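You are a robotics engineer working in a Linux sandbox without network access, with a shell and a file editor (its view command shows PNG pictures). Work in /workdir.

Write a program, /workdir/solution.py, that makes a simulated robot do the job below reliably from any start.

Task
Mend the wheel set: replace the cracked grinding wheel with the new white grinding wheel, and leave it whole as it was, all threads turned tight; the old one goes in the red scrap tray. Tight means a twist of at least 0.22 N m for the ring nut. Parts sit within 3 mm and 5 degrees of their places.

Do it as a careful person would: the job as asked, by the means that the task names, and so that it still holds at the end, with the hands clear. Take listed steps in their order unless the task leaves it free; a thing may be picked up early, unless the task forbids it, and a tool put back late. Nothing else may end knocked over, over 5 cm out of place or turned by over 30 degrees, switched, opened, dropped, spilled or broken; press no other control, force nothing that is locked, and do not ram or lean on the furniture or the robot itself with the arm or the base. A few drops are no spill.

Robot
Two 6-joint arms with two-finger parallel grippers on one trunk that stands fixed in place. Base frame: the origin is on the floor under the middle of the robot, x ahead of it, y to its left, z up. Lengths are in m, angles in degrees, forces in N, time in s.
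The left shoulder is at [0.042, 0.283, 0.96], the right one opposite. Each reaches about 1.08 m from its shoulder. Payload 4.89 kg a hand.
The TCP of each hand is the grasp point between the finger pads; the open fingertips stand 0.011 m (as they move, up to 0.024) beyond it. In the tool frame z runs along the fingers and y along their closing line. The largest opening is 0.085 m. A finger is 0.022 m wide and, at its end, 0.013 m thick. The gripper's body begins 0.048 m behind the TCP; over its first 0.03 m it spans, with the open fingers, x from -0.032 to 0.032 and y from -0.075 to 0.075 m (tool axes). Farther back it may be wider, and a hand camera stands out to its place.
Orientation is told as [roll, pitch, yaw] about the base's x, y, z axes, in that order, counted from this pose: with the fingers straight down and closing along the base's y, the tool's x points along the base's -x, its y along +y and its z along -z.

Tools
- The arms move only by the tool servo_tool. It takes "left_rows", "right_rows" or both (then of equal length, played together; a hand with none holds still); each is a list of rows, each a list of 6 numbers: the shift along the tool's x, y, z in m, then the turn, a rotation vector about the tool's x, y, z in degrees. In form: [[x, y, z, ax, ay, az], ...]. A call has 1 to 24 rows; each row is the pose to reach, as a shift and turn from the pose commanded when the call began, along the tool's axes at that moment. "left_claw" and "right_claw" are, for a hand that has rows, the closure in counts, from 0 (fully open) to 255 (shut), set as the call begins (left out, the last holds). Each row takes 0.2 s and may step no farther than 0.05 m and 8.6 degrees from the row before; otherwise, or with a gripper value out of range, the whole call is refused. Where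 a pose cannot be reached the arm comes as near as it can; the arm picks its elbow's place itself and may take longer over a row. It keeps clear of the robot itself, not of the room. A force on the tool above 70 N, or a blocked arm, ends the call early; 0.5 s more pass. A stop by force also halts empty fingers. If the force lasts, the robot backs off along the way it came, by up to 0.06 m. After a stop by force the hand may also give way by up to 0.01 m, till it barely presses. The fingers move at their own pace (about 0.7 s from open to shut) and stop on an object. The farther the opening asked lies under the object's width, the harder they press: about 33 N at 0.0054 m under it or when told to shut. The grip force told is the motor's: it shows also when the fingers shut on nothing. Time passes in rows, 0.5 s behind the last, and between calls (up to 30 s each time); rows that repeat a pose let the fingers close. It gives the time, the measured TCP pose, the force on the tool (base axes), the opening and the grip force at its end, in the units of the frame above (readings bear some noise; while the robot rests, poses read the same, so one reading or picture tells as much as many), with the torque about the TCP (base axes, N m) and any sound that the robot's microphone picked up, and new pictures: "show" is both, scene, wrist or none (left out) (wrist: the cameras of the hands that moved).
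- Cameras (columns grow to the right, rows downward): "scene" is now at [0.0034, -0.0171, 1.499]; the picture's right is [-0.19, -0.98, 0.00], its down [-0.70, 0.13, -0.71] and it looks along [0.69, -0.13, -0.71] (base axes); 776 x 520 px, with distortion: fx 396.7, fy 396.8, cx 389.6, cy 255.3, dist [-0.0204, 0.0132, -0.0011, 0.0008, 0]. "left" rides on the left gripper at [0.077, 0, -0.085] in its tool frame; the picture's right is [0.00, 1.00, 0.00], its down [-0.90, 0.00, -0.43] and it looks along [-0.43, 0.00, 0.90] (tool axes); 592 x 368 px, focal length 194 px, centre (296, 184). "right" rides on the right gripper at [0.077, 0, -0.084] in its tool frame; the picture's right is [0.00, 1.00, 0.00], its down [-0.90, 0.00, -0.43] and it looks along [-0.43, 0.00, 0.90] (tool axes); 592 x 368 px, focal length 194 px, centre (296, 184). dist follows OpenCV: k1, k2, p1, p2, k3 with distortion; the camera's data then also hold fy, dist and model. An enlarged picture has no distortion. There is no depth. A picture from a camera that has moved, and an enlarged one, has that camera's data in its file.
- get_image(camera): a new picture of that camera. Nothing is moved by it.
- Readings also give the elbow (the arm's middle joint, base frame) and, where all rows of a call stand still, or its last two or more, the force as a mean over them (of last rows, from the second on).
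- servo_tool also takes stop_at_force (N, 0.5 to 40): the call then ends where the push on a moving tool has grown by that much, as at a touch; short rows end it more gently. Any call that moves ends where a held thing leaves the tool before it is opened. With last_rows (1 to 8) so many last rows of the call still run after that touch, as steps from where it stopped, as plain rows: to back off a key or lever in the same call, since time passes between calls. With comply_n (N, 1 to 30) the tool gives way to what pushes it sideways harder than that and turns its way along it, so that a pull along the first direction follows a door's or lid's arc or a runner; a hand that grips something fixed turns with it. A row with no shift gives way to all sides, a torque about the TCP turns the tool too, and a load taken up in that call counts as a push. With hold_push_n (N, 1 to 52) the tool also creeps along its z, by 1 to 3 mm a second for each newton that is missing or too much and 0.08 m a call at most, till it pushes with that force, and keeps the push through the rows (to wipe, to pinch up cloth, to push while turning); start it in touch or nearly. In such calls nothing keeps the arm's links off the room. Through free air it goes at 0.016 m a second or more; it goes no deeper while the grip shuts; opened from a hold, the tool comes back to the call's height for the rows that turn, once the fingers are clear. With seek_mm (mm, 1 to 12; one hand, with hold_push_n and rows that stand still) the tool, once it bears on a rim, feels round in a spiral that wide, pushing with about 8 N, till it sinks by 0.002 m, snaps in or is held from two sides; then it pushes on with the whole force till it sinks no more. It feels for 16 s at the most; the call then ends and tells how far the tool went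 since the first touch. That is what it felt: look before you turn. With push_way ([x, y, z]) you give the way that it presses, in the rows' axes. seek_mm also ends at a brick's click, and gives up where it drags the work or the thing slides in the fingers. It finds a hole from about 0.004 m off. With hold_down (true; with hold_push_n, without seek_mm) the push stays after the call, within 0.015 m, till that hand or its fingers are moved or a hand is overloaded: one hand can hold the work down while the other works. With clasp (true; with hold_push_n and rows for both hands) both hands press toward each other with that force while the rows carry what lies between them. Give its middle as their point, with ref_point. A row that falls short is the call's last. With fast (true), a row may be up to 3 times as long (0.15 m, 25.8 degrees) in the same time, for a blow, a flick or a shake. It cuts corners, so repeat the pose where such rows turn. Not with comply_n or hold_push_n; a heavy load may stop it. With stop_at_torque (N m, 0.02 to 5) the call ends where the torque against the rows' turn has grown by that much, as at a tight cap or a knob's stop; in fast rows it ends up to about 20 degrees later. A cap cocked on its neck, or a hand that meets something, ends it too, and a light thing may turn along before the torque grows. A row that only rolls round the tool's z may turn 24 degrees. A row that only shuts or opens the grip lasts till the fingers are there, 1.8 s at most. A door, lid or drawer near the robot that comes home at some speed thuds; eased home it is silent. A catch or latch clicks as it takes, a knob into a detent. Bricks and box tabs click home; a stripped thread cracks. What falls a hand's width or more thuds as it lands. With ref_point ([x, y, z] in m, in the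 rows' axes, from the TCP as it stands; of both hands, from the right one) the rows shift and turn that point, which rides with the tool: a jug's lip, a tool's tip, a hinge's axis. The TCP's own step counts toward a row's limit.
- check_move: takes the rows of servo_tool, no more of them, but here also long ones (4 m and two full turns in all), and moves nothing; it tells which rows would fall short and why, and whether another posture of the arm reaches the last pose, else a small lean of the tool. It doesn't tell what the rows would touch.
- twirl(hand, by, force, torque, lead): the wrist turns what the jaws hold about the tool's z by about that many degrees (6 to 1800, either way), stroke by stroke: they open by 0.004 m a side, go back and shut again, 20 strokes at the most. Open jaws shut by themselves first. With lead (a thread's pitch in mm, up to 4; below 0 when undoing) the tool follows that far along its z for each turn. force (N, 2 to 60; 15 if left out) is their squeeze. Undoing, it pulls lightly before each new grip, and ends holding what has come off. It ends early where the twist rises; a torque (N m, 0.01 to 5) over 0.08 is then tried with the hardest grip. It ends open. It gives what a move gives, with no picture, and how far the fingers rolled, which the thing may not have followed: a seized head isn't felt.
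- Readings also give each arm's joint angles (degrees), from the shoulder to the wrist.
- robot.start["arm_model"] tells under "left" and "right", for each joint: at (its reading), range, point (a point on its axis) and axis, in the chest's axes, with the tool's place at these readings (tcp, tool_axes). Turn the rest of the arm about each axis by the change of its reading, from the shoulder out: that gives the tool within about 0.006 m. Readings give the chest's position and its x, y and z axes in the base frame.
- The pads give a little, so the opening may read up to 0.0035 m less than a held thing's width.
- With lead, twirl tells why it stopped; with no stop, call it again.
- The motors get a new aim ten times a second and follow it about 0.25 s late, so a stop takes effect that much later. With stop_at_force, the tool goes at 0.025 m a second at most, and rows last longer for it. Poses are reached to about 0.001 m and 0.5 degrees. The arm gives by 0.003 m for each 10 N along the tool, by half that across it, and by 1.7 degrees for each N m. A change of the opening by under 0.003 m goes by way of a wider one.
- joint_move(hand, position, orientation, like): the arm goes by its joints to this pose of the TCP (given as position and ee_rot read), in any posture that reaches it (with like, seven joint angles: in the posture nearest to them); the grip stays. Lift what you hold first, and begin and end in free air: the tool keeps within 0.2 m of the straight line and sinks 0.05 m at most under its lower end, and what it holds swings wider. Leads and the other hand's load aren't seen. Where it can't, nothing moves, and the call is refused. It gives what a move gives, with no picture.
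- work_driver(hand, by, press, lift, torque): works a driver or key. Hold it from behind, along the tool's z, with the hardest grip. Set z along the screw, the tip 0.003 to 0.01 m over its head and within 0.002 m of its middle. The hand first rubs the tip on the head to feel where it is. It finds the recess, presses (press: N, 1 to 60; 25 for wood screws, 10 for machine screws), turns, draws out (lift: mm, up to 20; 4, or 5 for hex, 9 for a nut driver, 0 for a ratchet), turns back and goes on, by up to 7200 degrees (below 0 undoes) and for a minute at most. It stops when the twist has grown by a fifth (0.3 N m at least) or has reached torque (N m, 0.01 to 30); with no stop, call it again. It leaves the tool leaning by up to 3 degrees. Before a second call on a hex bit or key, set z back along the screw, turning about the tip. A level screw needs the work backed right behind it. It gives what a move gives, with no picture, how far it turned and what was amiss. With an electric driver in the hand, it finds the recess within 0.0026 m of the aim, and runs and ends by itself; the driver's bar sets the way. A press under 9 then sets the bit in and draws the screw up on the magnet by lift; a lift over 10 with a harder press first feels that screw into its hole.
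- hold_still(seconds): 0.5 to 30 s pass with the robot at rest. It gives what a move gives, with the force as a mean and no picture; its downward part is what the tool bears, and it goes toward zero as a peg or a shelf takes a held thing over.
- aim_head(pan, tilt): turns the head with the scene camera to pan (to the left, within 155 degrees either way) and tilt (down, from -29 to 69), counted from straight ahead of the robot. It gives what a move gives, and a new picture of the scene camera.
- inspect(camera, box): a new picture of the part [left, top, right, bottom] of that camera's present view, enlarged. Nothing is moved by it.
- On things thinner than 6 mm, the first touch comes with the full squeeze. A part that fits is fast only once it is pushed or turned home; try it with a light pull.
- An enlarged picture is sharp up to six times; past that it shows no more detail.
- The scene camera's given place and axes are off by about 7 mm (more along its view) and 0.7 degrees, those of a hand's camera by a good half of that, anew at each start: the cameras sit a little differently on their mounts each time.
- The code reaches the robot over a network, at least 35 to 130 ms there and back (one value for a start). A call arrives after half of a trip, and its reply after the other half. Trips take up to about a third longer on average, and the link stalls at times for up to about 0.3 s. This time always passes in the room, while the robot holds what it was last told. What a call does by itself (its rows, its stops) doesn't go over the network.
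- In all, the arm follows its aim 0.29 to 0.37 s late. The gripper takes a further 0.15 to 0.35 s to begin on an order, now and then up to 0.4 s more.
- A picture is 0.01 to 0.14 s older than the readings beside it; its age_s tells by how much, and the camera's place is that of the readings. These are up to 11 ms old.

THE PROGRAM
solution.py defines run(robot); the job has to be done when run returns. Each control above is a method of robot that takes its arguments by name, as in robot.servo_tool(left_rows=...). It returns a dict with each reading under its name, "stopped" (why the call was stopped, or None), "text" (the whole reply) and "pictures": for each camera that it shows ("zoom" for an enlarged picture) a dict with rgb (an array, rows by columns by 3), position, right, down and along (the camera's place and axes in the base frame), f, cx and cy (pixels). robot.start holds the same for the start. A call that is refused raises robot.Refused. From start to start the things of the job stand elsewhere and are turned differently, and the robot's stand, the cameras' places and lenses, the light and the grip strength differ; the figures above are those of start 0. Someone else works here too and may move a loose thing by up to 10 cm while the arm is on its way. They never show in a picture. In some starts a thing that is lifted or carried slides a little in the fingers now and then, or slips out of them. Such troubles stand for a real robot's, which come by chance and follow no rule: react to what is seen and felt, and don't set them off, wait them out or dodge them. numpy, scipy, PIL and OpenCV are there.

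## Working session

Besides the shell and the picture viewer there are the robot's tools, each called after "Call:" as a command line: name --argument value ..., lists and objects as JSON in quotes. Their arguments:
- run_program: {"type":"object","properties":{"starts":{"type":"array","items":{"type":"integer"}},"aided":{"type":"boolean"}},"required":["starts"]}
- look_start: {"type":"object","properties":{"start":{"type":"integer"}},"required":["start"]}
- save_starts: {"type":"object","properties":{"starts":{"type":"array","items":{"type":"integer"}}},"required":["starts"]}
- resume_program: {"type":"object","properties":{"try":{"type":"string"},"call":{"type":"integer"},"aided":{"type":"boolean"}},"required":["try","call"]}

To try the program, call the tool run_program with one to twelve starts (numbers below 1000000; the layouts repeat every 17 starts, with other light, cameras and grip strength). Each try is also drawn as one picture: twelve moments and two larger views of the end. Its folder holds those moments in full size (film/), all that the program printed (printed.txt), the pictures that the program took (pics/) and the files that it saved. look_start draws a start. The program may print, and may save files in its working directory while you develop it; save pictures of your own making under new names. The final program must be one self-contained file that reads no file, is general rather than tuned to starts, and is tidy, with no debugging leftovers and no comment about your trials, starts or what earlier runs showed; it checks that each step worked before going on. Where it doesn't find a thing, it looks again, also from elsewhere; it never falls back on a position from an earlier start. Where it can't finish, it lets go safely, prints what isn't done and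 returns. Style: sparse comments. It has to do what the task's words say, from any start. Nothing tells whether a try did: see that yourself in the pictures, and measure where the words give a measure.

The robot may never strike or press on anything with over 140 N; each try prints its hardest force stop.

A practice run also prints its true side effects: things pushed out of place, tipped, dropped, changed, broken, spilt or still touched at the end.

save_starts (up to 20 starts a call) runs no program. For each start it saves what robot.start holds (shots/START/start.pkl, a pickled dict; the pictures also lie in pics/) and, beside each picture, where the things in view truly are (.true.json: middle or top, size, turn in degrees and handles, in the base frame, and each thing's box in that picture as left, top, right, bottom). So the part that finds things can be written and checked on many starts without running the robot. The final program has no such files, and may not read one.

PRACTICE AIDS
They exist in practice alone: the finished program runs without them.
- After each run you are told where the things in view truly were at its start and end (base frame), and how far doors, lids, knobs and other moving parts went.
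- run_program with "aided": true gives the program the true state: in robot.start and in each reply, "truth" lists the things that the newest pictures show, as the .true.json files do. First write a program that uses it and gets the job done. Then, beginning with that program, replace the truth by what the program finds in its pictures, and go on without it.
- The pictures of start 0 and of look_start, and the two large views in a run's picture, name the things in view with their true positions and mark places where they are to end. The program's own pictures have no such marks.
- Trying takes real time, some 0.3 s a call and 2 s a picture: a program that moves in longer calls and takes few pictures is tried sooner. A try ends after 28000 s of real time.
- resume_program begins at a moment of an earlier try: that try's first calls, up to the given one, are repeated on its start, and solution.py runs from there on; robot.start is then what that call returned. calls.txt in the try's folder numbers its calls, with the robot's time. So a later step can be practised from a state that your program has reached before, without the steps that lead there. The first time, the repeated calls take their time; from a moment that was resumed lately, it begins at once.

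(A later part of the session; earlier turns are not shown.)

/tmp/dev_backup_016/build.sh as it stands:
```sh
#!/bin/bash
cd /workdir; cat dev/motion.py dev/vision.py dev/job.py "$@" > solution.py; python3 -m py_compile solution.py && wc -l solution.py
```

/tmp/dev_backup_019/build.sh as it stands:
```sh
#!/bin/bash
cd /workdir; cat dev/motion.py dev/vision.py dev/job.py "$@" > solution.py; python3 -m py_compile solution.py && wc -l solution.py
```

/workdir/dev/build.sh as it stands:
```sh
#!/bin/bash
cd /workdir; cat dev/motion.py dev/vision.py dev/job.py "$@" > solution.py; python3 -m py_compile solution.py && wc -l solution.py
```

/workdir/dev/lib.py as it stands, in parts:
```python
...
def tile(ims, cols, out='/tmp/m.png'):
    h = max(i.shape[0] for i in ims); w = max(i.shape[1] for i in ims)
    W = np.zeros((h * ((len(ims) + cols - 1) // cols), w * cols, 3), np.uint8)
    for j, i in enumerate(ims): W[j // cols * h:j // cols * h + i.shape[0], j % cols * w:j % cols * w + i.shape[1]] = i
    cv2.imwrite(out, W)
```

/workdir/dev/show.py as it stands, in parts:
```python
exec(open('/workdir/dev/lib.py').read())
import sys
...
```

View /workdir/runs/035_start131/film.png

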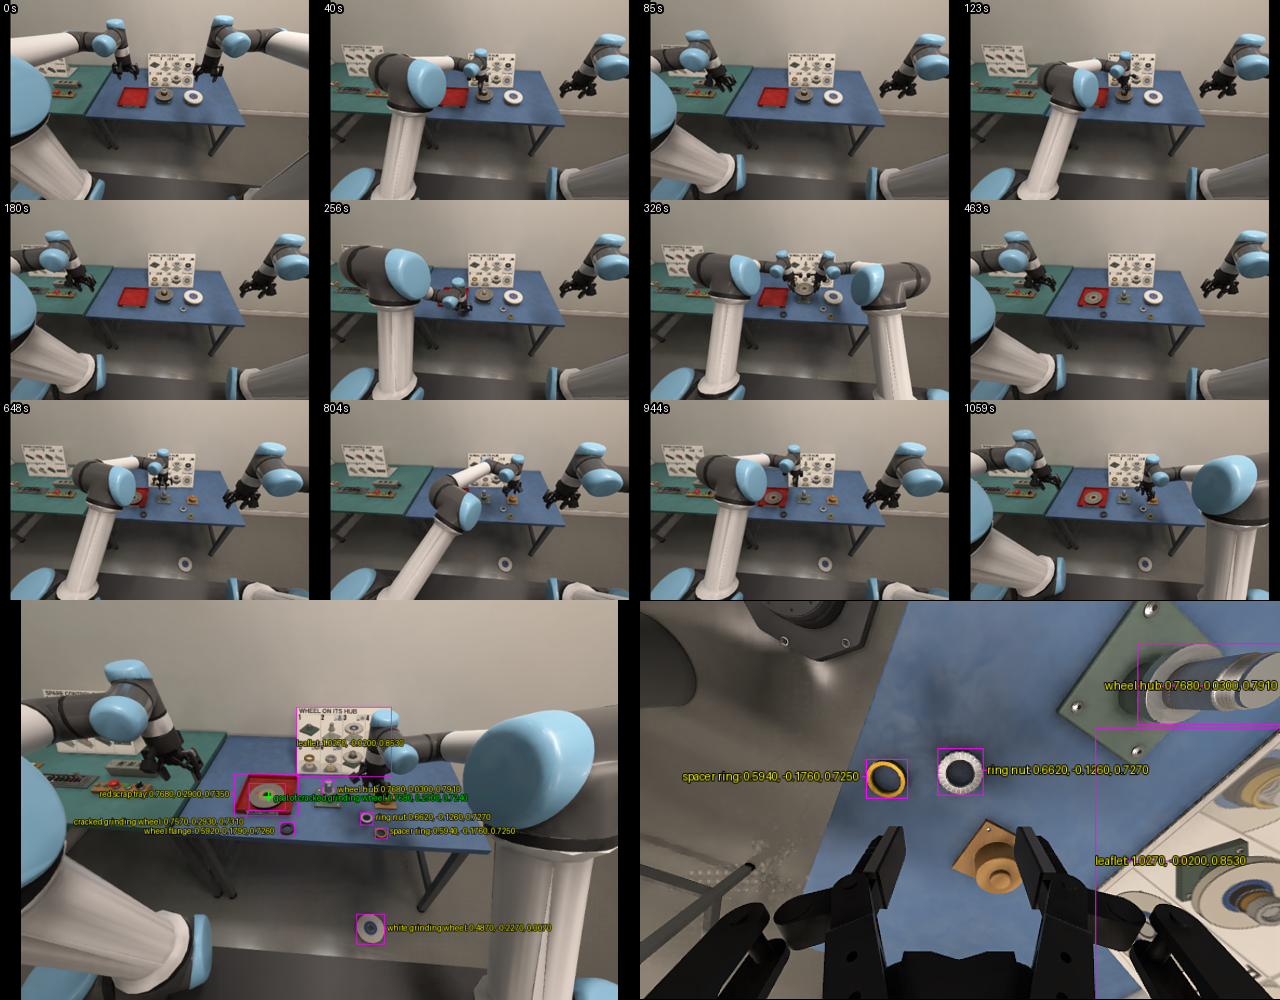

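View /workdir/runs/034_start131/film.png

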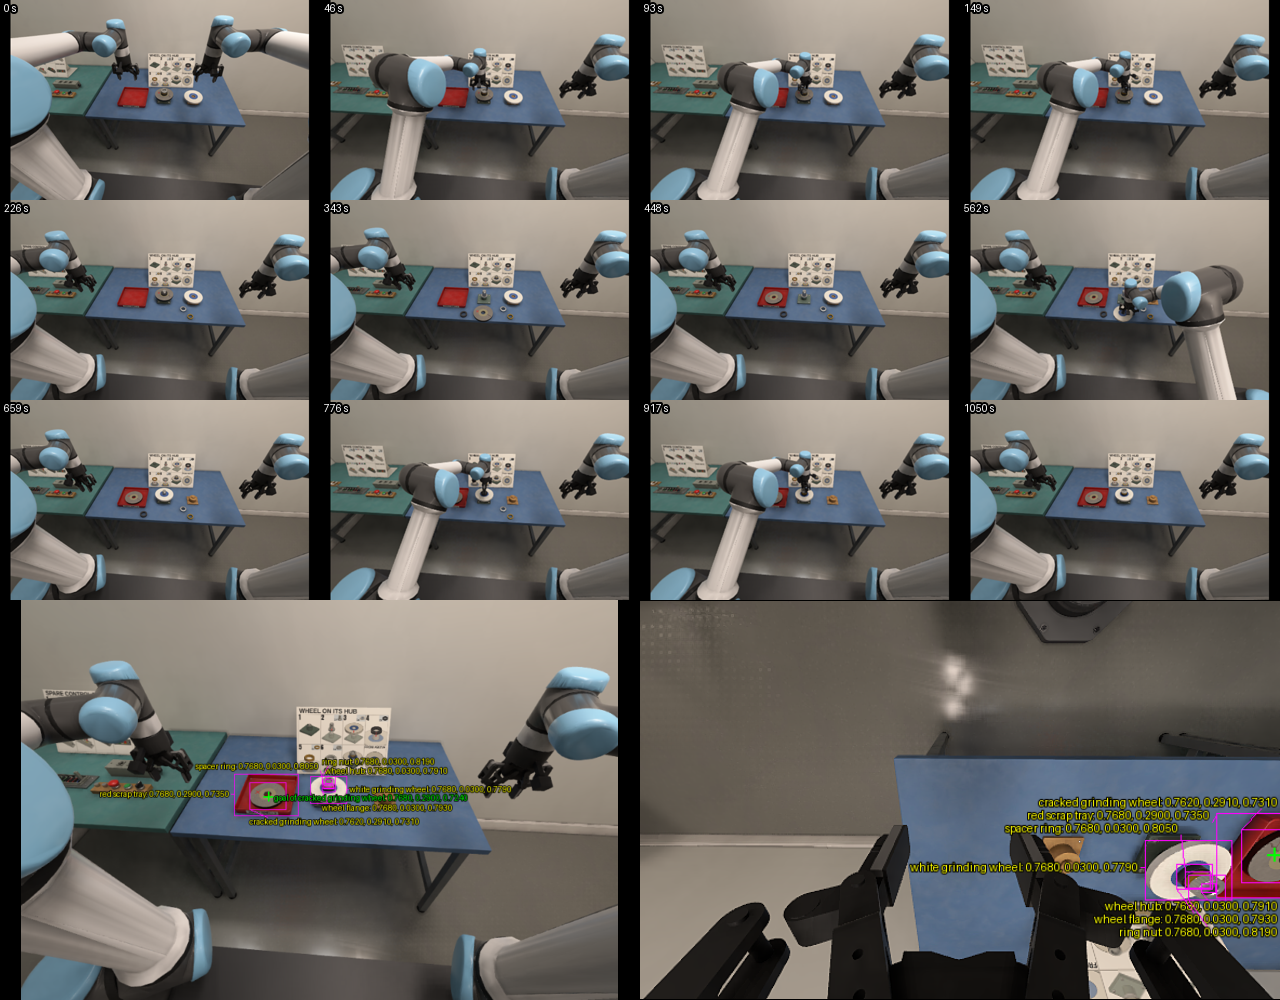

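```bash
cd /workdir; dev/build.sh dev/harness.py dev/hook.py
```

```text
1432 solution.py
```

Call:
run_program --starts '[131,128,129,126]' --aided true

```text
start 131: the program ran to its end; ended at 1042 s after 472 calls; force stops 0; side effects: none; picture: runs/037_start131/film.png
truly, at the start (base frame, m): wheel hub middle [0.768, 0.03, 0.791], turned -90.0 degrees; white grinding wheel middle [0.768, -0.21, 0.767], turned -90.0 degrees; wheel flange middle [0.768, 0.03, 0.793], turned -90.0 degrees; spacer ring middle [0.768, 0.03, 0.805], turned -90.0 degrees; ring nut middle [0.768, 0.03, 0.819], turned -90.0 degrees; cracked grinding wheel middle [0.768, 0.03, 0.779], turned -90.0 degrees; wheel scrap top [0.768, 0.29, 0.724], turned -90.0 degrees; red scrap tray middle [0.768, 0.29, 0.735], turned -90.0 degrees
truly, at the end (base frame, m): wheel hub middle [0.768, 0.03, 0.791], turned -87.0 degrees; white grinding wheel middle [0.768, 0.03, 0.779], turned -99.0 degrees; wheel flange middle [0.768, 0.03, 0.793], turned -84.0 degrees; spacer ring middle [0.768, 0.03, 0.805], turned -84.0 degrees; ring nut middle [0.768, 0.03, 0.819], turned 30.0 degrees; cracked grinding wheel middle [0.764, 0.291, 0.731], turned -88.0 degrees; wheel scrap top [0.768, 0.29, 0.724], turned -90.0 degrees; red scrap tray middle [0.768, 0.29, 0.735], turned -90.0 degrees
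The white wheel has slipped from the grip.
The white wheel is not where it was seen.
The white wheel is on, the ring nut is tight and the cracked wheel is in the tray.
undo torque [-0.11, -0.09, -0.36, -0.29, -0.28, -0.22, -0.19, -0.11, -0.04, -0.05, -0.06, -0.05, -0.05, -0.03, -0.03, -0.08]
calls 472 pics 98 time 1041.9

start 128: the program ran to its end; ended at 903 s after 437 calls; force stops 0; side effects: none; picture: runs/037_start128/film.png
truly, at the start (base frame, m): wheel hub middle [0.718, -0.02, 0.791], turned -90.0 degrees; white grinding wheel middle [0.718, -0.26, 0.767], turned -90.0 degrees; wheel flange middle [0.718, -0.02, 0.793], turned -90.0 degrees; spacer ring middle [0.718, -0.02, 0.805], turned -90.0 degrees; ring nut middle [0.718, -0.02, 0.819], turned -90.0 degrees; cracked grinding wheel middle [0.718, -0.02, 0.779], turned -90.0 degrees; wheel scrap top [0.718, 0.24, 0.724], turned -90.0 degrees; red scrap tray middle [0.718, 0.24, 0.735], turned -90.0 degrees
truly, at the end (base frame, m): wheel hub middle [0.718, -0.02, 0.791], turned -87.0 degrees; white grinding wheel middle [0.718, -0.02, 0.779], turned -89.0 degrees; wheel flange middle [0.718, -0.02, 0.793], turned -85.0 degrees; spacer ring middle [0.718, -0.02, 0.805], turned -83.0 degrees; ring nut middle [0.718, -0.02, 0.819], turned 3.0 degrees; cracked grinding wheel middle [0.713, 0.243, 0.731], turned -90.0 degrees; wheel scrap top [0.718, 0.24, 0.724], turned -90.0 degrees; red scrap tray middle [0.718, 0.24, 0.735], turned -90.0 degrees
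The white wheel is on, the ring nut is tight and the cracked wheel is in the tray.
undo torque [-0.04, -0.18, -0.32, -0.21, -0.14, -0.12, -0.39, -0.33, -0.28, -0.29, -0.21, -0.19, -0.1, -0.04, -0.05, -0.05]
calls 437 pics 80 time 903.4

start 129: the program ran to its end; ended at 943 s after 432 calls; force stops 0; side effects: none; picture: runs/037_start129/film.png
truly, at the start (base frame, m): wheel hub middle [0.818, -0.02, 0.791], turned -90.0 degrees; white grinding wheel middle [0.818, -0.26, 0.767], turned -90.0 degrees; wheel flange middle [0.818, -0.02, 0.793], turned -90.0 degrees; spacer ring middle [0.818, -0.02, 0.805], turned -90.0 degrees; ring nut middle [0.818, -0.02, 0.819], turned -90.0 degrees; cracked grinding wheel middle [0.818, -0.02, 0.779], turned -90.0 degrees; wheel scrap top [0.818, 0.24, 0.724], turned -90.0 degrees; red scrap tray middle [0.818, 0.24, 0.735], turned -90.0 degrees
truly, at the end (base frame, m): wheel hub middle [0.818, -0.02, 0.791], turned -87.0 degrees; white grinding wheel middle [0.818, -0.02, 0.779], turned -87.0 degrees; wheel flange middle [0.818, -0.02, 0.793], turned -82.0 degrees; spacer ring middle [0.818, -0.02, 0.805], turned -83.0 degrees; ring nut middle [0.818, -0.02, 0.819], turned 19.0 degrees; cracked grinding wheel middle [0.816, 0.24, 0.731], turned -88.0 degrees; wheel scrap top [0.818, 0.24, 0.724], turned -90.0 degrees
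The white wheel is on, the ring nut is tight and the cracked wheel is in the tray.
undo torque [-0.12, -0.11, -0.39, -0.32, -0.27, -0.26, -0.17, -0.11, -0.11, -0.06, -0.04, -0.05, -0.06, -0.01, -0.01, -0.06]
calls 432 pics 81 time 943.1

start 126: the program ran to its end; ended at 926 s after 430 calls; force stops 0; side effects: none; picture: runs/037_start126/film.png
truly, at the start (base frame, m): wheel hub middle [0.868, -0.07, 0.791], turned -90.0 degrees; white grinding wheel middle [0.868, -0.31, 0.767], turned -90.0 degrees; wheel flange middle [0.868, -0.07, 0.793], turned -90.0 degrees; spacer ring middle [0.868, -0.07, 0.805], turned -90.0 degrees; ring nut middle [0.868, -0.07, 0.819], turned -90.0 degrees; cracked grinding wheel middle [0.868, -0.07, 0.779], turned -90.0 degrees; wheel scrap top [0.868, 0.19, 0.724], turned -90.0 degrees
truly, at the end (base frame, m): wheel hub middle [0.868, -0.07, 0.791], turned -87.0 degrees; white grinding wheel middle [0.868, -0.07, 0.779], turned -87.0 degrees; wheel flange middle [0.868, -0.07, 0.793], turned -84.0 degrees; spacer ring middle [0.868, -0.07, 0.805], turned -84.0 degrees; ring nut middle [0.868, -0.07, 0.819], turned 20.0 degrees; cracked grinding wheel middle [0.87, 0.189, 0.731], turned -89.0 degrees; wheel scrap top [0.868, 0.19, 0.724], turned -90.0 degrees
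The white wheel is on, the ring nut is tight and the cracked wheel is in the tray.
undo torque [-0.1, -0.19, -0.42, -0.31, -0.28, -0.22, -0.18, -0.14, -0.09, -0.06, -0.05, -0.09, -0.05, -0.05, -0.09, -0.03]
calls 430 pics 81 time 926.2
```

```bash
cd /workdir; cp dev/solution_034.py solution.py; md5sum solution.py runs/034_start124/solution.py
```

```text
1965e36f7d9c014d6151498ec2f6c527  solution.py
1965e36f7d9c014d6151498ec2f6c527  runs/034_start124/solution.py
```

Call:
run_program --starts '[136,137,138,139,140,141,142,143,144,145,146,147]'

```text
start 136: the program ran to its end; ended at 1242 s after 588 calls; force stops 0; side effects: none; picture: runs/038_start136/film.png
truly, at the start (base frame, m): wheel hub middle [0.818, -0.07, 0.791], turned -90.0 degrees; white grinding wheel middle [0.818, -0.31, 0.767], turned -90.0 degrees; wheel flange middle [0.818, -0.07, 0.793], turned -90.0 degrees; spacer ring middle [0.818, -0.07, 0.805], turned -90.0 degrees; ring nut middle [0.818, -0.07, 0.819], turned -90.0 degrees; cracked grinding wheel middle [0.818, -0.07, 0.779], turned -90.0 degrees; wheel scrap top [0.818, 0.19, 0.724], turned -90.0 degrees; red scrap tray middle [0.818, 0.19, 0.735], turned -90.0 degrees
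truly, at the end (base frame, m): wheel hub middle [0.818, -0.07, 0.791], turned -93.0 degrees; white grinding wheel middle [0.818, -0.07, 0.779], turned -95.0 degrees; wheel flange middle [0.818, -0.07, 0.793], turned -90.0 degrees; spacer ring middle [0.818, -0.07, 0.805], turned -90.0 degrees; ring nut middle [0.818, -0.07, 0.819], turned -26.0 degrees; cracked grinding wheel middle [0.814, 0.188, 0.731], turned -90.0 degrees; wheel scrap top [0.818, 0.19, 0.724], turned -90.0 degrees
The white wheel is not where it was seen.
The white wheel is on, the ring nut is tight and the cracked wheel is in the tray.

start 137: the program ran to its end; ended at 920 s after 399 calls; force stops 0; side effects: none; picture: runs/038_start137/film.png
truly, at the start (base frame, m): wheel hub middle [0.718, 0.08, 0.791], turned -90.0 degrees; white grinding wheel middle [0.718, -0.16, 0.767], turned -90.0 degrees; wheel flange middle [0.718, 0.08, 0.793], turned -90.0 degrees; spacer ring middle [0.718, 0.08, 0.805], turned -90.0 degrees; ring nut middle [0.718, 0.08, 0.819], turned -90.0 degrees; cracked grinding wheel middle [0.718, 0.08, 0.779], turned -90.0 degrees; wheel scrap top [0.718, 0.34, 0.724], turned -90.0 degrees; red scrap tray middle [0.718, 0.34, 0.735], turned -90.0 degrees; leaflet middle [0.999, 0.025, 0.853], turned -86.0 degrees
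truly, at the end (base frame, m): wheel hub middle [0.718, 0.08, 0.791], turned -93.0 degrees; white grinding wheel middle [0.718, 0.08, 0.779], turned -95.0 degrees; wheel flange middle [0.718, 0.08, 0.793], turned -91.0 degrees; spacer ring middle [0.718, 0.08, 0.805], turned -91.0 degrees; ring nut middle [0.718, 0.08, 0.819], turned -29.0 degrees; cracked grinding wheel middle [0.713, 0.34, 0.731], turned -87.0 degrees; wheel scrap top [0.718, 0.34, 0.724], turned -90.0 degrees; red scrap tray middle [0.718, 0.34, 0.735], turned -90.0 degrees
The white wheel is on, the ring nut is tight and the cracked wheel is in the tray.

start 138: the program ran to its end; ended at 965 s after 422 calls; force stops 0; side effects: none; picture: runs/038_start138/film.png
truly, at the start (base frame, m): wheel hub middle [0.818, -0.02, 0.791], turned -90.0 degrees; white grinding wheel middle [0.818, -0.26, 0.767], turned -90.0 degrees; wheel flange middle [0.818, -0.02, 0.793], turned -90.0 degrees; spacer ring middle [0.818, -0.02, 0.805], turned -90.0 degrees; ring nut middle [0.818, -0.02, 0.819], turned -90.0 degrees; cracked grinding wheel middle [0.818, -0.02, 0.779], turned -90.0 degrees; wheel scrap top [0.818, 0.24, 0.724], turned -90.0 degrees
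truly, at the end (base frame, m): wheel hub middle [0.818, -0.02, 0.791], turned -93.0 degrees; white grinding wheel middle [0.818, -0.02, 0.779], turned -92.0 degrees; wheel flange middle [0.818, -0.02, 0.793], turned -90.0 degrees; spacer ring middle [0.818, -0.02, 0.805], turned -89.0 degrees; ring nut middle [0.818, -0.02, 0.819], turned -41.0 degrees; cracked grinding wheel middle [0.814, 0.242, 0.731], turned -87.0 degrees; wheel scrap top [0.818, 0.24, 0.724], turned -90.0 degrees
The white wheel has slipped from the grip.
The white wheel is on, the ring nut is tight and the cracked wheel is in the tray.

start 139: the program ran to its end; ended at 1004 s after 456 calls; force stops 0; side effects: none; picture: runs/038_start139/film.png
truly, at the start (base frame, m): wheel hub middle [0.868, -0.07, 0.791], turned -90.0 degrees; white grinding wheel middle [0.868, -0.31, 0.767], turned -90.0 degrees; wheel flange middle [0.868, -0.07, 0.793], turned -90.0 degrees; spacer ring middle [0.868, -0.07, 0.805], turned -90.0 degrees; ring nut middle [0.868, -0.07, 0.819], turned -90.0 degrees; cracked grinding wheel middle [0.868, -0.07, 0.779], turned -90.0 degrees; wheel scrap top [0.868, 0.19, 0.724], turned -90.0 degrees; red scrap tray middle [0.868, 0.19, 0.735], turned -90.0 degrees
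truly, at the end (base frame, m): wheel hub middle [0.868, -0.07, 0.791], turned -93.0 degrees; white grinding wheel middle [0.868, -0.07, 0.779], turned -92.0 degrees; wheel flange middle [0.868, -0.07, 0.793], turned -91.0 degrees; spacer ring middle [0.868, -0.07, 0.805], turned -88.0 degrees; ring nut middle [0.868, -0.07, 0.819], turned -30.0 degrees; cracked grinding wheel middle [0.861, 0.19, 0.731], turned -89.0 degrees; wheel scrap top [0.868, 0.19, 0.724], turned -90.0 degrees
The cracked wheel has slipped from the grip.
The flange is not where it was seen.
The white wheel is on, the ring nut is tight and the cracked wheel is in the tray.

start 140: the program ran to its end; ended at 1015 s after 481 calls; force stops 0; side effects: none; picture: runs/038_start140/film.png
truly, at the start (base frame, m): wheel hub middle [0.718, -0.02, 0.791], turned -90.0 degrees; white grinding wheel middle [0.718, -0.26, 0.767], turned -90.0 degrees; wheel flange middle [0.718, -0.02, 0.793], turned -90.0 degrees; spacer ring middle [0.718, -0.02, 0.805], turned -90.0 degrees; ring nut middle [0.718, -0.02, 0.819], turned -90.0 degrees; cracked grinding wheel middle [0.718, -0.02, 0.779], turned -90.0 degrees; wheel scrap top [0.718, 0.24, 0.724], turned -90.0 degrees; red scrap tray middle [0.718, 0.24, 0.735], turned -90.0 degrees
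truly, at the end (base frame, m): wheel hub middle [0.718, -0.02, 0.791], turned -93.0 degrees; white grinding wheel middle [0.718, -0.02, 0.779], turned -91.0 degrees; wheel flange middle [0.718, -0.02, 0.793], turned -91.0 degrees; spacer ring middle [0.718, -0.02, 0.805], turned -90.0 degrees; ring nut middle [0.718, -0.02, 0.819], turned -27.0 degrees; cracked grinding wheel middle [0.715, 0.242, 0.731], turned -88.0 degrees; wheel scrap top [0.718, 0.24, 0.724], turned -90.0 degrees; red scrap tray middle [0.718, 0.24, 0.735], turned -90.0 degrees
The white wheel has slipped from the grip.
The clasp on the white wheel did not hold.
The white wheel is on, the ring nut is tight and the cracked wheel is in the tray.

start 141: the program ran to its end; ended at 918 s after 422 calls; force stops 0; side effects: none; picture: runs/038_start141/film.png
truly, at the start (base frame, m): wheel hub middle [0.768, -0.12, 0.791], turned -90.0 degrees; white grinding wheel middle [0.768, -0.36, 0.767], turned -90.0 degrees; wheel flange middle [0.768, -0.12, 0.793], turned -90.0 degrees; spacer ring middle [0.768, -0.12, 0.805], turned -90.0 degrees; ring nut middle [0.768, -0.12, 0.819], turned -90.0 degrees; cracked grinding wheel middle [0.768, -0.12, 0.779], turned -90.0 degrees; wheel scrap top [0.768, 0.14, 0.724], turned -90.0 degrees; red scrap tray middle [0.768, 0.14, 0.735], turned -90.0 degrees
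truly, at the end (base frame, m): wheel hub middle [0.768, -0.12, 0.791], turned -93.0 degrees; white grinding wheel middle [0.768, -0.12, 0.779], turned -93.0 degrees; wheel flange middle [0.768, -0.12, 0.793], turned -90.0 degrees; spacer ring middle [0.768, -0.12, 0.805], turned -90.0 degrees; ring nut middle [0.768, -0.12, 0.819], turned -29.0 degrees; cracked grinding wheel middle [0.774, 0.137, 0.731], turned -89.0 degrees; wheel scrap top [0.768, 0.14, 0.724], turned -90.0 degrees
The white wheel is on, the ring nut is tight and the cracked wheel is in the tray.

start 142: the program ran to its end; ended at 2166 s after 738 calls; force stops 0; side effects: none; picture: runs/038_start142/film.png
truly, at the start (base frame, m): wheel hub middle [0.768, 0.08, 0.791], turned -90.0 degrees; white grinding wheel middle [0.768, -0.16, 0.767], turned -90.0 degrees; wheel flange middle [0.768, 0.08, 0.793], turned -90.0 degrees; spacer ring middle [0.768, 0.08, 0.805], turned -90.0 degrees; ring nut middle [0.768, 0.08, 0.819], turned -90.0 degrees; cracked grinding wheel middle [0.768, 0.08, 0.779], turned -90.0 degrees; wheel scrap top [0.768, 0.34, 0.724], turned -90.0 degrees; red scrap tray middle [0.768, 0.34, 0.735], turned -90.0 degrees
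truly, at the end (base frame, m): wheel hub middle [0.824, 0.152, 0.757], turned -87.0 degrees; white grinding wheel middle [0.768, -0.16, 0.767], turned -90.0 degrees; wheel flange middle [0.825, 0.154, 0.762], turned -71.0 degrees; spacer ring middle [0.597, -0.129, 0.725], turned -131.0 degrees; ring nut middle [0.664, -0.075, 0.727], turned -121.0 degrees; cracked grinding wheel middle [0.822, 0.15, 0.749], turned -80.0 degrees; wheel scrap top [0.768, 0.34, 0.724], turned -90.0 degrees; red scrap tray middle [0.768, 0.34, 0.735], turned -90.0 degrees
The ring nut has slipped from the grip.
The ring nut has slipped from the grip.
The flange is not where it was seen.
The flange is not where it was seen.
The flange is not where it was seen.
The flange is not where it was seen.
The flange is not where it was seen.
The flange is not where it was seen.
The flange is not where it was seen.
The flange is not where it was seen.
The flange is not where it was seen.
The flange is left for later.
Stopped: the cracked wheel is not in the tray. Not done: scrap the cracked wheel, fit the white wheel, fit the flange, fit the spacer ring, fit the ring nut, check the tray.

start 143: the program ran to its end; ended at 931 s after 387 calls; force stops 0; side effects: none; picture: runs/038_start143/film.png
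truly, at the start (base frame, m): wheel hub middle [0.868, -0.07, 0.791], turned -90.0 degrees; white grinding wheel middle [0.868, -0.31, 0.767], turned -90.0 degrees; wheel flange middle [0.868, -0.07, 0.793], turned -90.0 degrees; spacer ring middle [0.868, -0.07, 0.805], turned -90.0 degrees; ring nut middle [0.868, -0.07, 0.819], turned -90.0 degrees; cracked grinding wheel middle [0.868, -0.07, 0.779], turned -90.0 degrees; wheel scrap top [0.868, 0.19, 0.724], turned -90.0 degrees; red scrap tray middle [0.868, 0.19, 0.735], turned -90.0 degrees
truly, at the end (base frame, m): wheel hub middle [0.868, -0.07, 0.791], turned -93.0 degrees; white grinding wheel middle [0.868, -0.07, 0.779], turned -93.0 degrees; wheel flange middle [0.868, -0.07, 0.793], turned -91.0 degrees; spacer ring middle [0.868, -0.07, 0.805], turned -91.0 degrees; ring nut middle [0.868, -0.07, 0.819], turned -43.0 degrees; cracked grinding wheel middle [0.866, 0.191, 0.731], turned -88.0 degrees; wheel scrap top [0.868, 0.19, 0.724], turned -90.0 degrees
The white wheel is on, the ring nut is tight and the cracked wheel is in the tray.

start 144: the program ran to its end; ended at 1632 s after 736 calls; force stops 0; side effects: none; picture: runs/038_start144/film.png
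truly, at the start (base frame, m): wheel hub middle [0.868, -0.07, 0.791], turned -90.0 degrees; white grinding wheel middle [0.868, -0.31, 0.767], turned -90.0 degrees; wheel flange middle [0.868, -0.07, 0.793], turned -90.0 degrees; spacer ring middle [0.868, -0.07, 0.805], turned -90.0 degrees; ring nut middle [0.868, -0.07, 0.819], turned -90.0 degrees; cracked grinding wheel middle [0.868, -0.07, 0.779], turned -90.0 degrees; wheel scrap top [0.868, 0.19, 0.724], turned -90.0 degrees; red scrap tray middle [0.868, 0.19, 0.735], turned -90.0 degrees
truly, at the end (base frame, m): wheel hub middle [0.868, -0.07, 0.791], turned -93.0 degrees; white grinding wheel middle [0.868, -0.07, 0.779], turned -102.0 degrees; wheel flange middle [0.868, -0.07, 0.793], turned -99.0 degrees; spacer ring middle [0.868, -0.07, 0.805], turned -108.0 degrees; ring nut middle [0.868, -0.07, 0.819], turned -12.0 degrees; cracked grinding wheel middle [0.866, 0.189, 0.731], turned -88.0 degrees; wheel scrap top [0.868, 0.19, 0.724], turned -90.0 degrees
The white wheel is on, the ring nut is tight and the cracked wheel is in the tray.

start 145: the program ran to its end; ended at 897 s after 415 calls; force stops 0; side effects: none; picture: runs/038_start145/film.png
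truly, at the start (base frame, m): wheel hub middle [0.718, -0.02, 0.791], turned -90.0 degrees; white grinding wheel middle [0.718, -0.26, 0.767], turned -90.0 degrees; wheel flange middle [0.718, -0.02, 0.793], turned -90.0 degrees; spacer ring middle [0.718, -0.02, 0.805], turned -90.0 degrees; ring nut middle [0.718, -0.02, 0.819], turned -90.0 degrees; cracked grinding wheel middle [0.718, -0.02, 0.779], turned -90.0 degrees; wheel scrap top [0.718, 0.24, 0.724], turned -90.0 degrees; red scrap tray middle [0.718, 0.24, 0.735], turned -90.0 degrees
truly, at the end (base frame, m): wheel hub middle [0.718, -0.02, 0.791], turned -93.0 degrees; white grinding wheel middle [0.718, -0.02, 0.779], turned -93.0 degrees; wheel flange middle [0.718, -0.02, 0.793], turned -89.0 degrees; spacer ring middle [0.718, -0.02, 0.805], turned -89.0 degrees; ring nut middle [0.718, -0.02, 0.819], turned -44.0 degrees; cracked grinding wheel middle [0.72, 0.24, 0.731], turned -88.0 degrees; wheel scrap top [0.718, 0.24, 0.724], turned -90.0 degrees; red scrap tray middle [0.718, 0.24, 0.735], turned -90.0 degrees
The white wheel is on, the ring nut is tight and the cracked wheel is in the tray.

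start 146: the program ran to its end; ended at 1170 s after 550 calls; force stops 0; side effects: none; picture: runs/038_start146/film.png
truly, at the start (base frame, m): wheel hub middle [0.818, -0.02, 0.791], turned -90.0 degrees; white grinding wheel middle [0.818, -0.26, 0.767], turned -90.0 degrees; wheel flange middle [0.818, -0.02, 0.793], turned -90.0 degrees; spacer ring middle [0.818, -0.02, 0.805], turned -90.0 degrees; ring nut middle [0.818, -0.02, 0.819], turned -90.0 degrees; cracked grinding wheel middle [0.818, -0.02, 0.779], turned -90.0 degrees; wheel scrap top [0.818, 0.24, 0.724], turned -90.0 degrees; red scrap tray middle [0.818, 0.24, 0.735], turned -90.0 degrees
truly, at the end (base frame, m): wheel hub middle [0.818, -0.02, 0.791], turned -93.0 degrees; white grinding wheel middle [0.818, -0.02, 0.779], turned -92.0 degrees; wheel flange middle [0.818, -0.02, 0.793], turned -115.0 degrees; spacer ring middle [0.818, -0.02, 0.805], turned -90.0 degrees; ring nut middle [0.818, -0.02, 0.819], turned -32.0 degrees; cracked grinding wheel middle [0.822, 0.239, 0.731], turned -88.0 degrees; wheel scrap top [0.818, 0.24, 0.724], turned -90.0 degrees
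The flange is not where it was seen.
The white wheel is on, the ring nut is tight and the cracked wheel is in the tray.

start 147: the program ran to its end; ended at 935 s after 439 calls; force stops 0; side effects: none; picture: runs/038_start147/film.png
truly, at the start (base frame, m): wheel hub middle [0.718, -0.07, 0.791], turned -90.0 degrees; white grinding wheel middle [0.718, -0.31, 0.767], turned -90.0 degrees; wheel flange middle [0.718, -0.07, 0.793], turned -90.0 degrees; spacer ring middle [0.718, -0.07, 0.805], turned -90.0 degrees; ring nut middle [0.718, -0.07, 0.819], turned -90.0 degrees; cracked grinding wheel middle [0.718, -0.07, 0.779], turned -90.0 degrees; wheel scrap top [0.718, 0.19, 0.724], turned -90.0 degrees; red scrap tray middle [0.718, 0.19, 0.735], turned -90.0 degrees
truly, at the end (base frame, m): wheel hub middle [0.718, -0.07, 0.791], turned -93.0 degrees; white grinding wheel middle [0.718, -0.07, 0.779], turned -93.0 degrees; wheel flange middle [0.718, -0.07, 0.793], turned -90.0 degrees; spacer ring middle [0.718, -0.07, 0.805], turned -90.0 degrees; ring nut middle [0.718, -0.07, 0.819], turned -29.0 degrees; cracked grinding wheel middle [0.713, 0.192, 0.731], turned -89.0 degrees; wheel scrap top [0.718, 0.19, 0.724], turned -90.0 degrees; red scrap tray middle [0.718, 0.19, 0.735], turned -90.0 degrees
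The clasp on the cracked wheel did not hold.
The white wheel is on, the ring nut is tight and the cracked wheel is in the tray.
```

View /workdir/runs/038_start142/film.png

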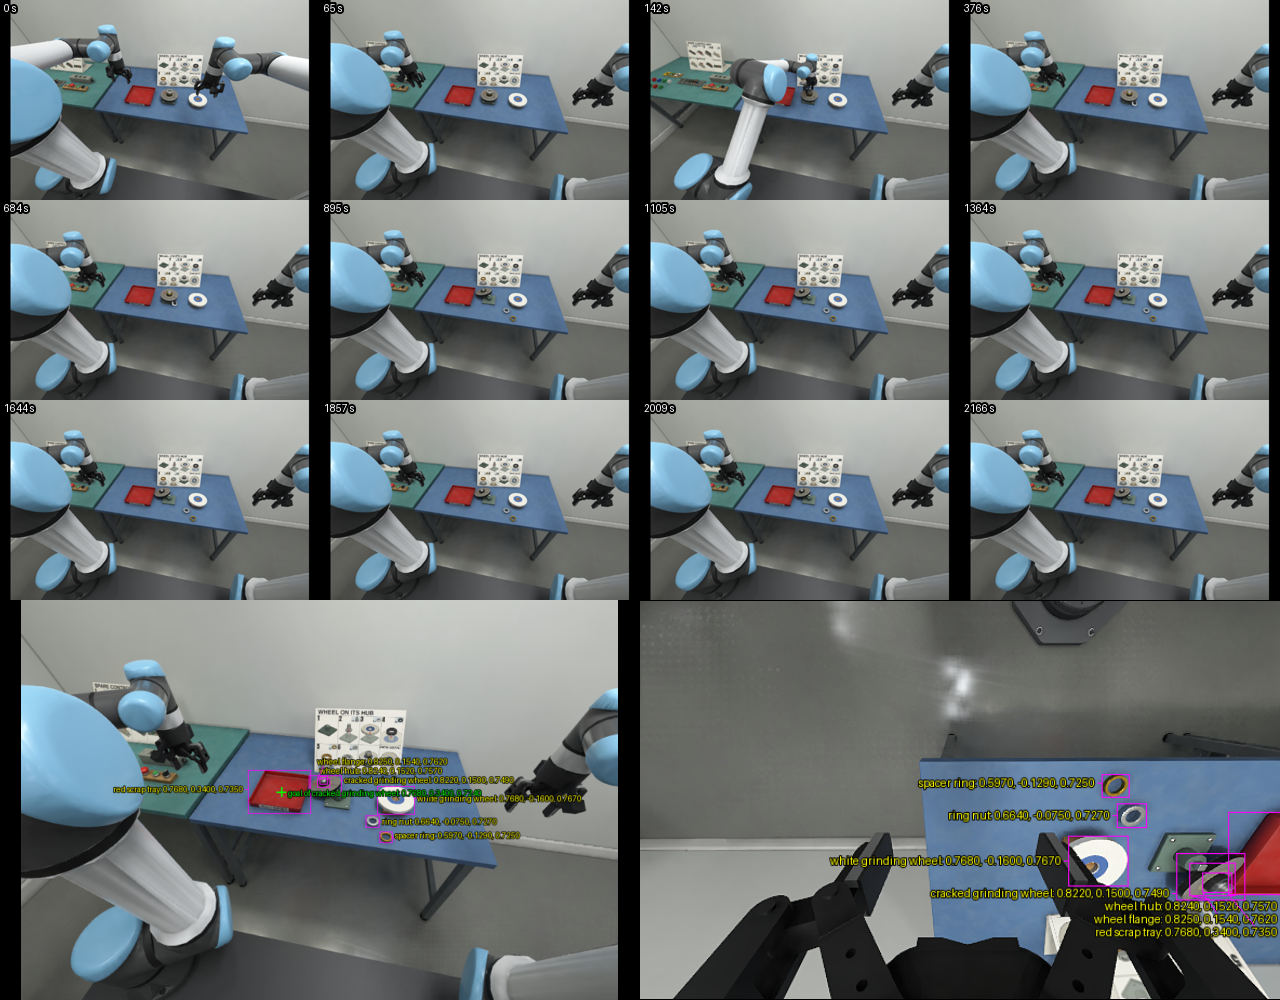

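```bash
cd /workdir; ls runs/038_start142/pics | grep png | tr '\n' ' ' | cut -c1-2500; echo; awk '{printf "%s:%s%s ", $1, int($2), ($4=="servo_tool"?"":"["substr($4,1,3)"]")}' runs/038_start142/calls.txt | cut -c1-3000
```

```text
000_left.png 000_right.png 000_scene.png 002_scene.png 006_right.png 010_right.png 013_right.png 016_right.png 020_left.png 023_left.png 026_left.png 028_left.png 036_scene.png 037_zoom.png 038_scene.png 039_zoom.png 043_right.png 046_right.png 101_scene.png 102_zoom.png 104_left.png 108_left.png 110_left.png 113_scene.png 114_zoom.png 116_left.png 118_left.png 121_left.png 125_left.png 127_left.png 131_left.png 135_left.png 137_left.png 140_left.png 144_left.png 147_left.png 149_left.png 153_left.png 155_left.png 157_left.png 161_left.png 164_left.png 166_left.png 171_right.png 173_right.png 175_right.png 180_left.png 183_left.png 185_left.png 189_left.png 191_left.png 193_left.png 197_left.png 200_left.png 202_left.png 207_left.png 209_left.png 211_left.png 216_left.png 218_left.png 220_left.png 224_left.png 226_left.png 228_left.png 233_left.png 235_left.png 238_left.png 242_left.png 245_left.png 247_left.png 250_right.png 252_right.png 255_right.png 258_right.png 260_right.png 262_right.png 271_left.png 278_scene.png 279_zoom.png 281_left.png 283_left.png 285_left.png 292_left.png 302_scene.png 303_zoom.png 305_left.png 307_left.png 317_scene.png 318_zoom.png 320_left.png 322_left.png 324_left.png 327_left.png 329_left.png 331_left.png 337_left.png 348_scene.png 349_zoom.png 351_left.png 353_left.png 361_scene.png 362_zoom.png 364_left.png 366_left.png 368_left.png 371_left.png 373_left.png 375_left.png 381_left.png 388_scene.png 389_zoom.png 391_left.png 393_left.png 395_left.png 400_left.png 408_scene.png 409_zoom.png 411_left.png 413_left.png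 415_left.png 419_left.png 426_scene.png 427_zoom.png 430_left.png 432_left.png 434_left.png 439_left.png 443_scene.png 444_zoom.png 447_left.png 450_left.png 452_left.png 458_left.png 462_scene.png 463_zoom.png 465_left.png 467_left.png 469_left.png 474_left.png 478_scene.png 479_zoom.png 481_left.png 483_left.png 485_left.png 489_left.png 493_scene.png 494_zoom.png 496_left.png 498_left.png 500_left.png 504_left.png 508_scene.png 509_zoom.png 511_left.png 513_left.png 515_left.png 520_left.png 524_scene.png 525_zoom.png 528_left.png 530_left.png 532_left.png 538_left.png 542_scene.png 543_zoom.png 546_left.png 548_left.png 550_left.png 555_left.png 559_scene.png 560_zoom.png 563_left.png 566_left.png 568_left.png 573_left.png 581_scene.png 582_zoom.png 584_left.png 586_left.png 588_left.png 591_left.png 593_left.png 595_left.png 598_left.png 600_left.png 602_left.png 604_scene.png 605_zoom.png 608_left.png 611

1:2 2:2[get] 3:8 4:9 5:9[get] 6:14 7:16 8:16[get] 9:21 10:21[get] 11:26 12:26[get] 13:32 14:35 15:35[get] 16:41 17:41[get] 18:46 19:46[get] 20:51 21:51[get] 22:57 23:60 24:61 25:65 26:65[get] 27:65[ins] 28:68[get] 29:68[ins] 30:73 31:74 32:74[get] 33:78 34:78[get] 35:84 36:89 37:90 38:93 39:95 40:98 41:100 42:103 43:104 44:106 45:108 46:111 47:113 48:116 49:117 50:119 51:123 52:124 53:127 54:129 55:131 56:134 57:136 58:139 59:140 60:141 61:143 62:147 63:148 64:150 65:152 66:155 67:156 68:158 69:162 70:163 71:165 72:166 73:169 74:170 75:171 76:175 77:175[get] 78:175[ins] 79:180 80:180[get] 81:184 82:186 83:186[get] 84:194 85:194[get] 86:205 87:205[get] 88:206[ins] 89:212 90:212[get] 91:216 92:216[get] 93:225 94:225[get] 95:238 96:240 97:240[get] 98:243 99:243[get] 100:252 101:253 102:254[get] 103:267 104:269 105:269[get] 106:272 107:273[get] 108:281 109:282[get]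 110:296 111:297 112:297[get] 113:301 114:302 115:302[get] 116:311 117:311[get] 118:325 119:327 120:327[get] 121:331 122:331[get] 123:339 124:339[get] 125:351 126:352 127:352[get] 128:356 129:358 130:358[get] 131:365 132:365[get] 133:376 134:379 135:381 136:381[get] 137:385 138:385[get] 139:393 140:393[get] 141:404 142:409 143:410 144:410[get] 145:414 146:415 147:415[get] 148:424 149:424[get] 150:438 151:439 152:439[get] 153:443 154:443[get] 155:452 156:452[get] 157:466 158:467 159:467[get] 160:471 161:472 162:472[get] 163:480 164:480[get] 165:491 166:492 167:493 168:494[get] 169:497 170:497[get] 171:506 172:506[get] 173:520 174:522 175:523 176:523[get] 177:527 178:527[get] 179:535 180:535[get] 181:550 182:551 183:551[get] 184:555 185:555[get] 186:564 187:564[get] 188:577 189:579 190:580 191:580[get] 192:584 193:584[get] 194:591 195:593 196:593[get] 197:604 198:605 199:607 200:607[get] 201:610 202:610[get] 203:618 204:618[get] 205:628 206:631 207:631[get] 208:635 209:635[get] 210:644 211:644[get] 212:657 213:659 214:659[get] 215:663 216:663[get] 217:671 218:671[get] 219:683 220:687 221:689 222:693 223:694 224:696 225:698 226:698[get] 227:700 228:703 229:707 230:709 231:710 232:713 233:714[get] 234:714[ins] 235:719 236:719[get] 237:723 238:723[get] 239:731 240:731[get] 241:745 242:749 243:750 244:752 245:754 246:754[get] 247:756 248:759 249:762 250:766 251:768 252:770 253:771 254:773 255:777 256:777[get] 257:777[ins] 258:783 259:783[get] 260:786 261:786[get] 262:794 263:795 264:798 265:799 266:801 267:803 268:804 269:805 270:809 271:809[get] 272:809[ins] 273:814 274:814[get] 275:818 276:818[get] 277:825 278:825[get] 279:837 280:839 281:839[get] 282:843 283:843[get] 284:851 285:851[get] 286:863 287:865 288:866 289:869 290:869[get] 291:872 292:874 293:876 294:881 295:884 296:886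 297:887 298:889 299:890 300:895 301:895[get] 302:895[ins] 303:901 304:901[get] 305:905 306:905[get] 307:912 308:915 309:917 310:919 311:920 312:921 313:925 314:925[get] 315:925[ins] 316:930 317:930[get] 318:934 319:934[get] 320:942 321:943[get] 322:954 323:956 324:956[get] 325:959 326:959[get] 327:968 328:968[get] 329:
```

```bash
cd /workdir; cat > dev/pics.py <<'E'
exec(open('/workdir/dev/lib.py').read())
import sys
ims=[]
for n in sys.argv[3:]:
    im=cv2.imread(f'/workdir/runs/{sys.argv[1]}/pics/{n}.png'); im=cv2.resize(im,(592,int(im.shape[0]*592/im.shape[1])),interpolation=cv2.INTER_AREA)
    cv2.putText(im,n,(4,14),0,0.5,(0,255,255),1); ims.append(im)
tile(ims,int(sys.argv[2]))
E
python3 dev/pics.py 038_start142 3 102_zoom 104_left 108_left 110_left 271_left 279_zoom 281_left 292_left 303_zoom; cp /tmp/m.png /tmp/m1.png; python3 dev/pics.py 038_start142 3 318_zoom 320_left 322_left 327_left 329_left 331_left 337_left 349_zoom 362_zoom
```

```text
(no output)
```

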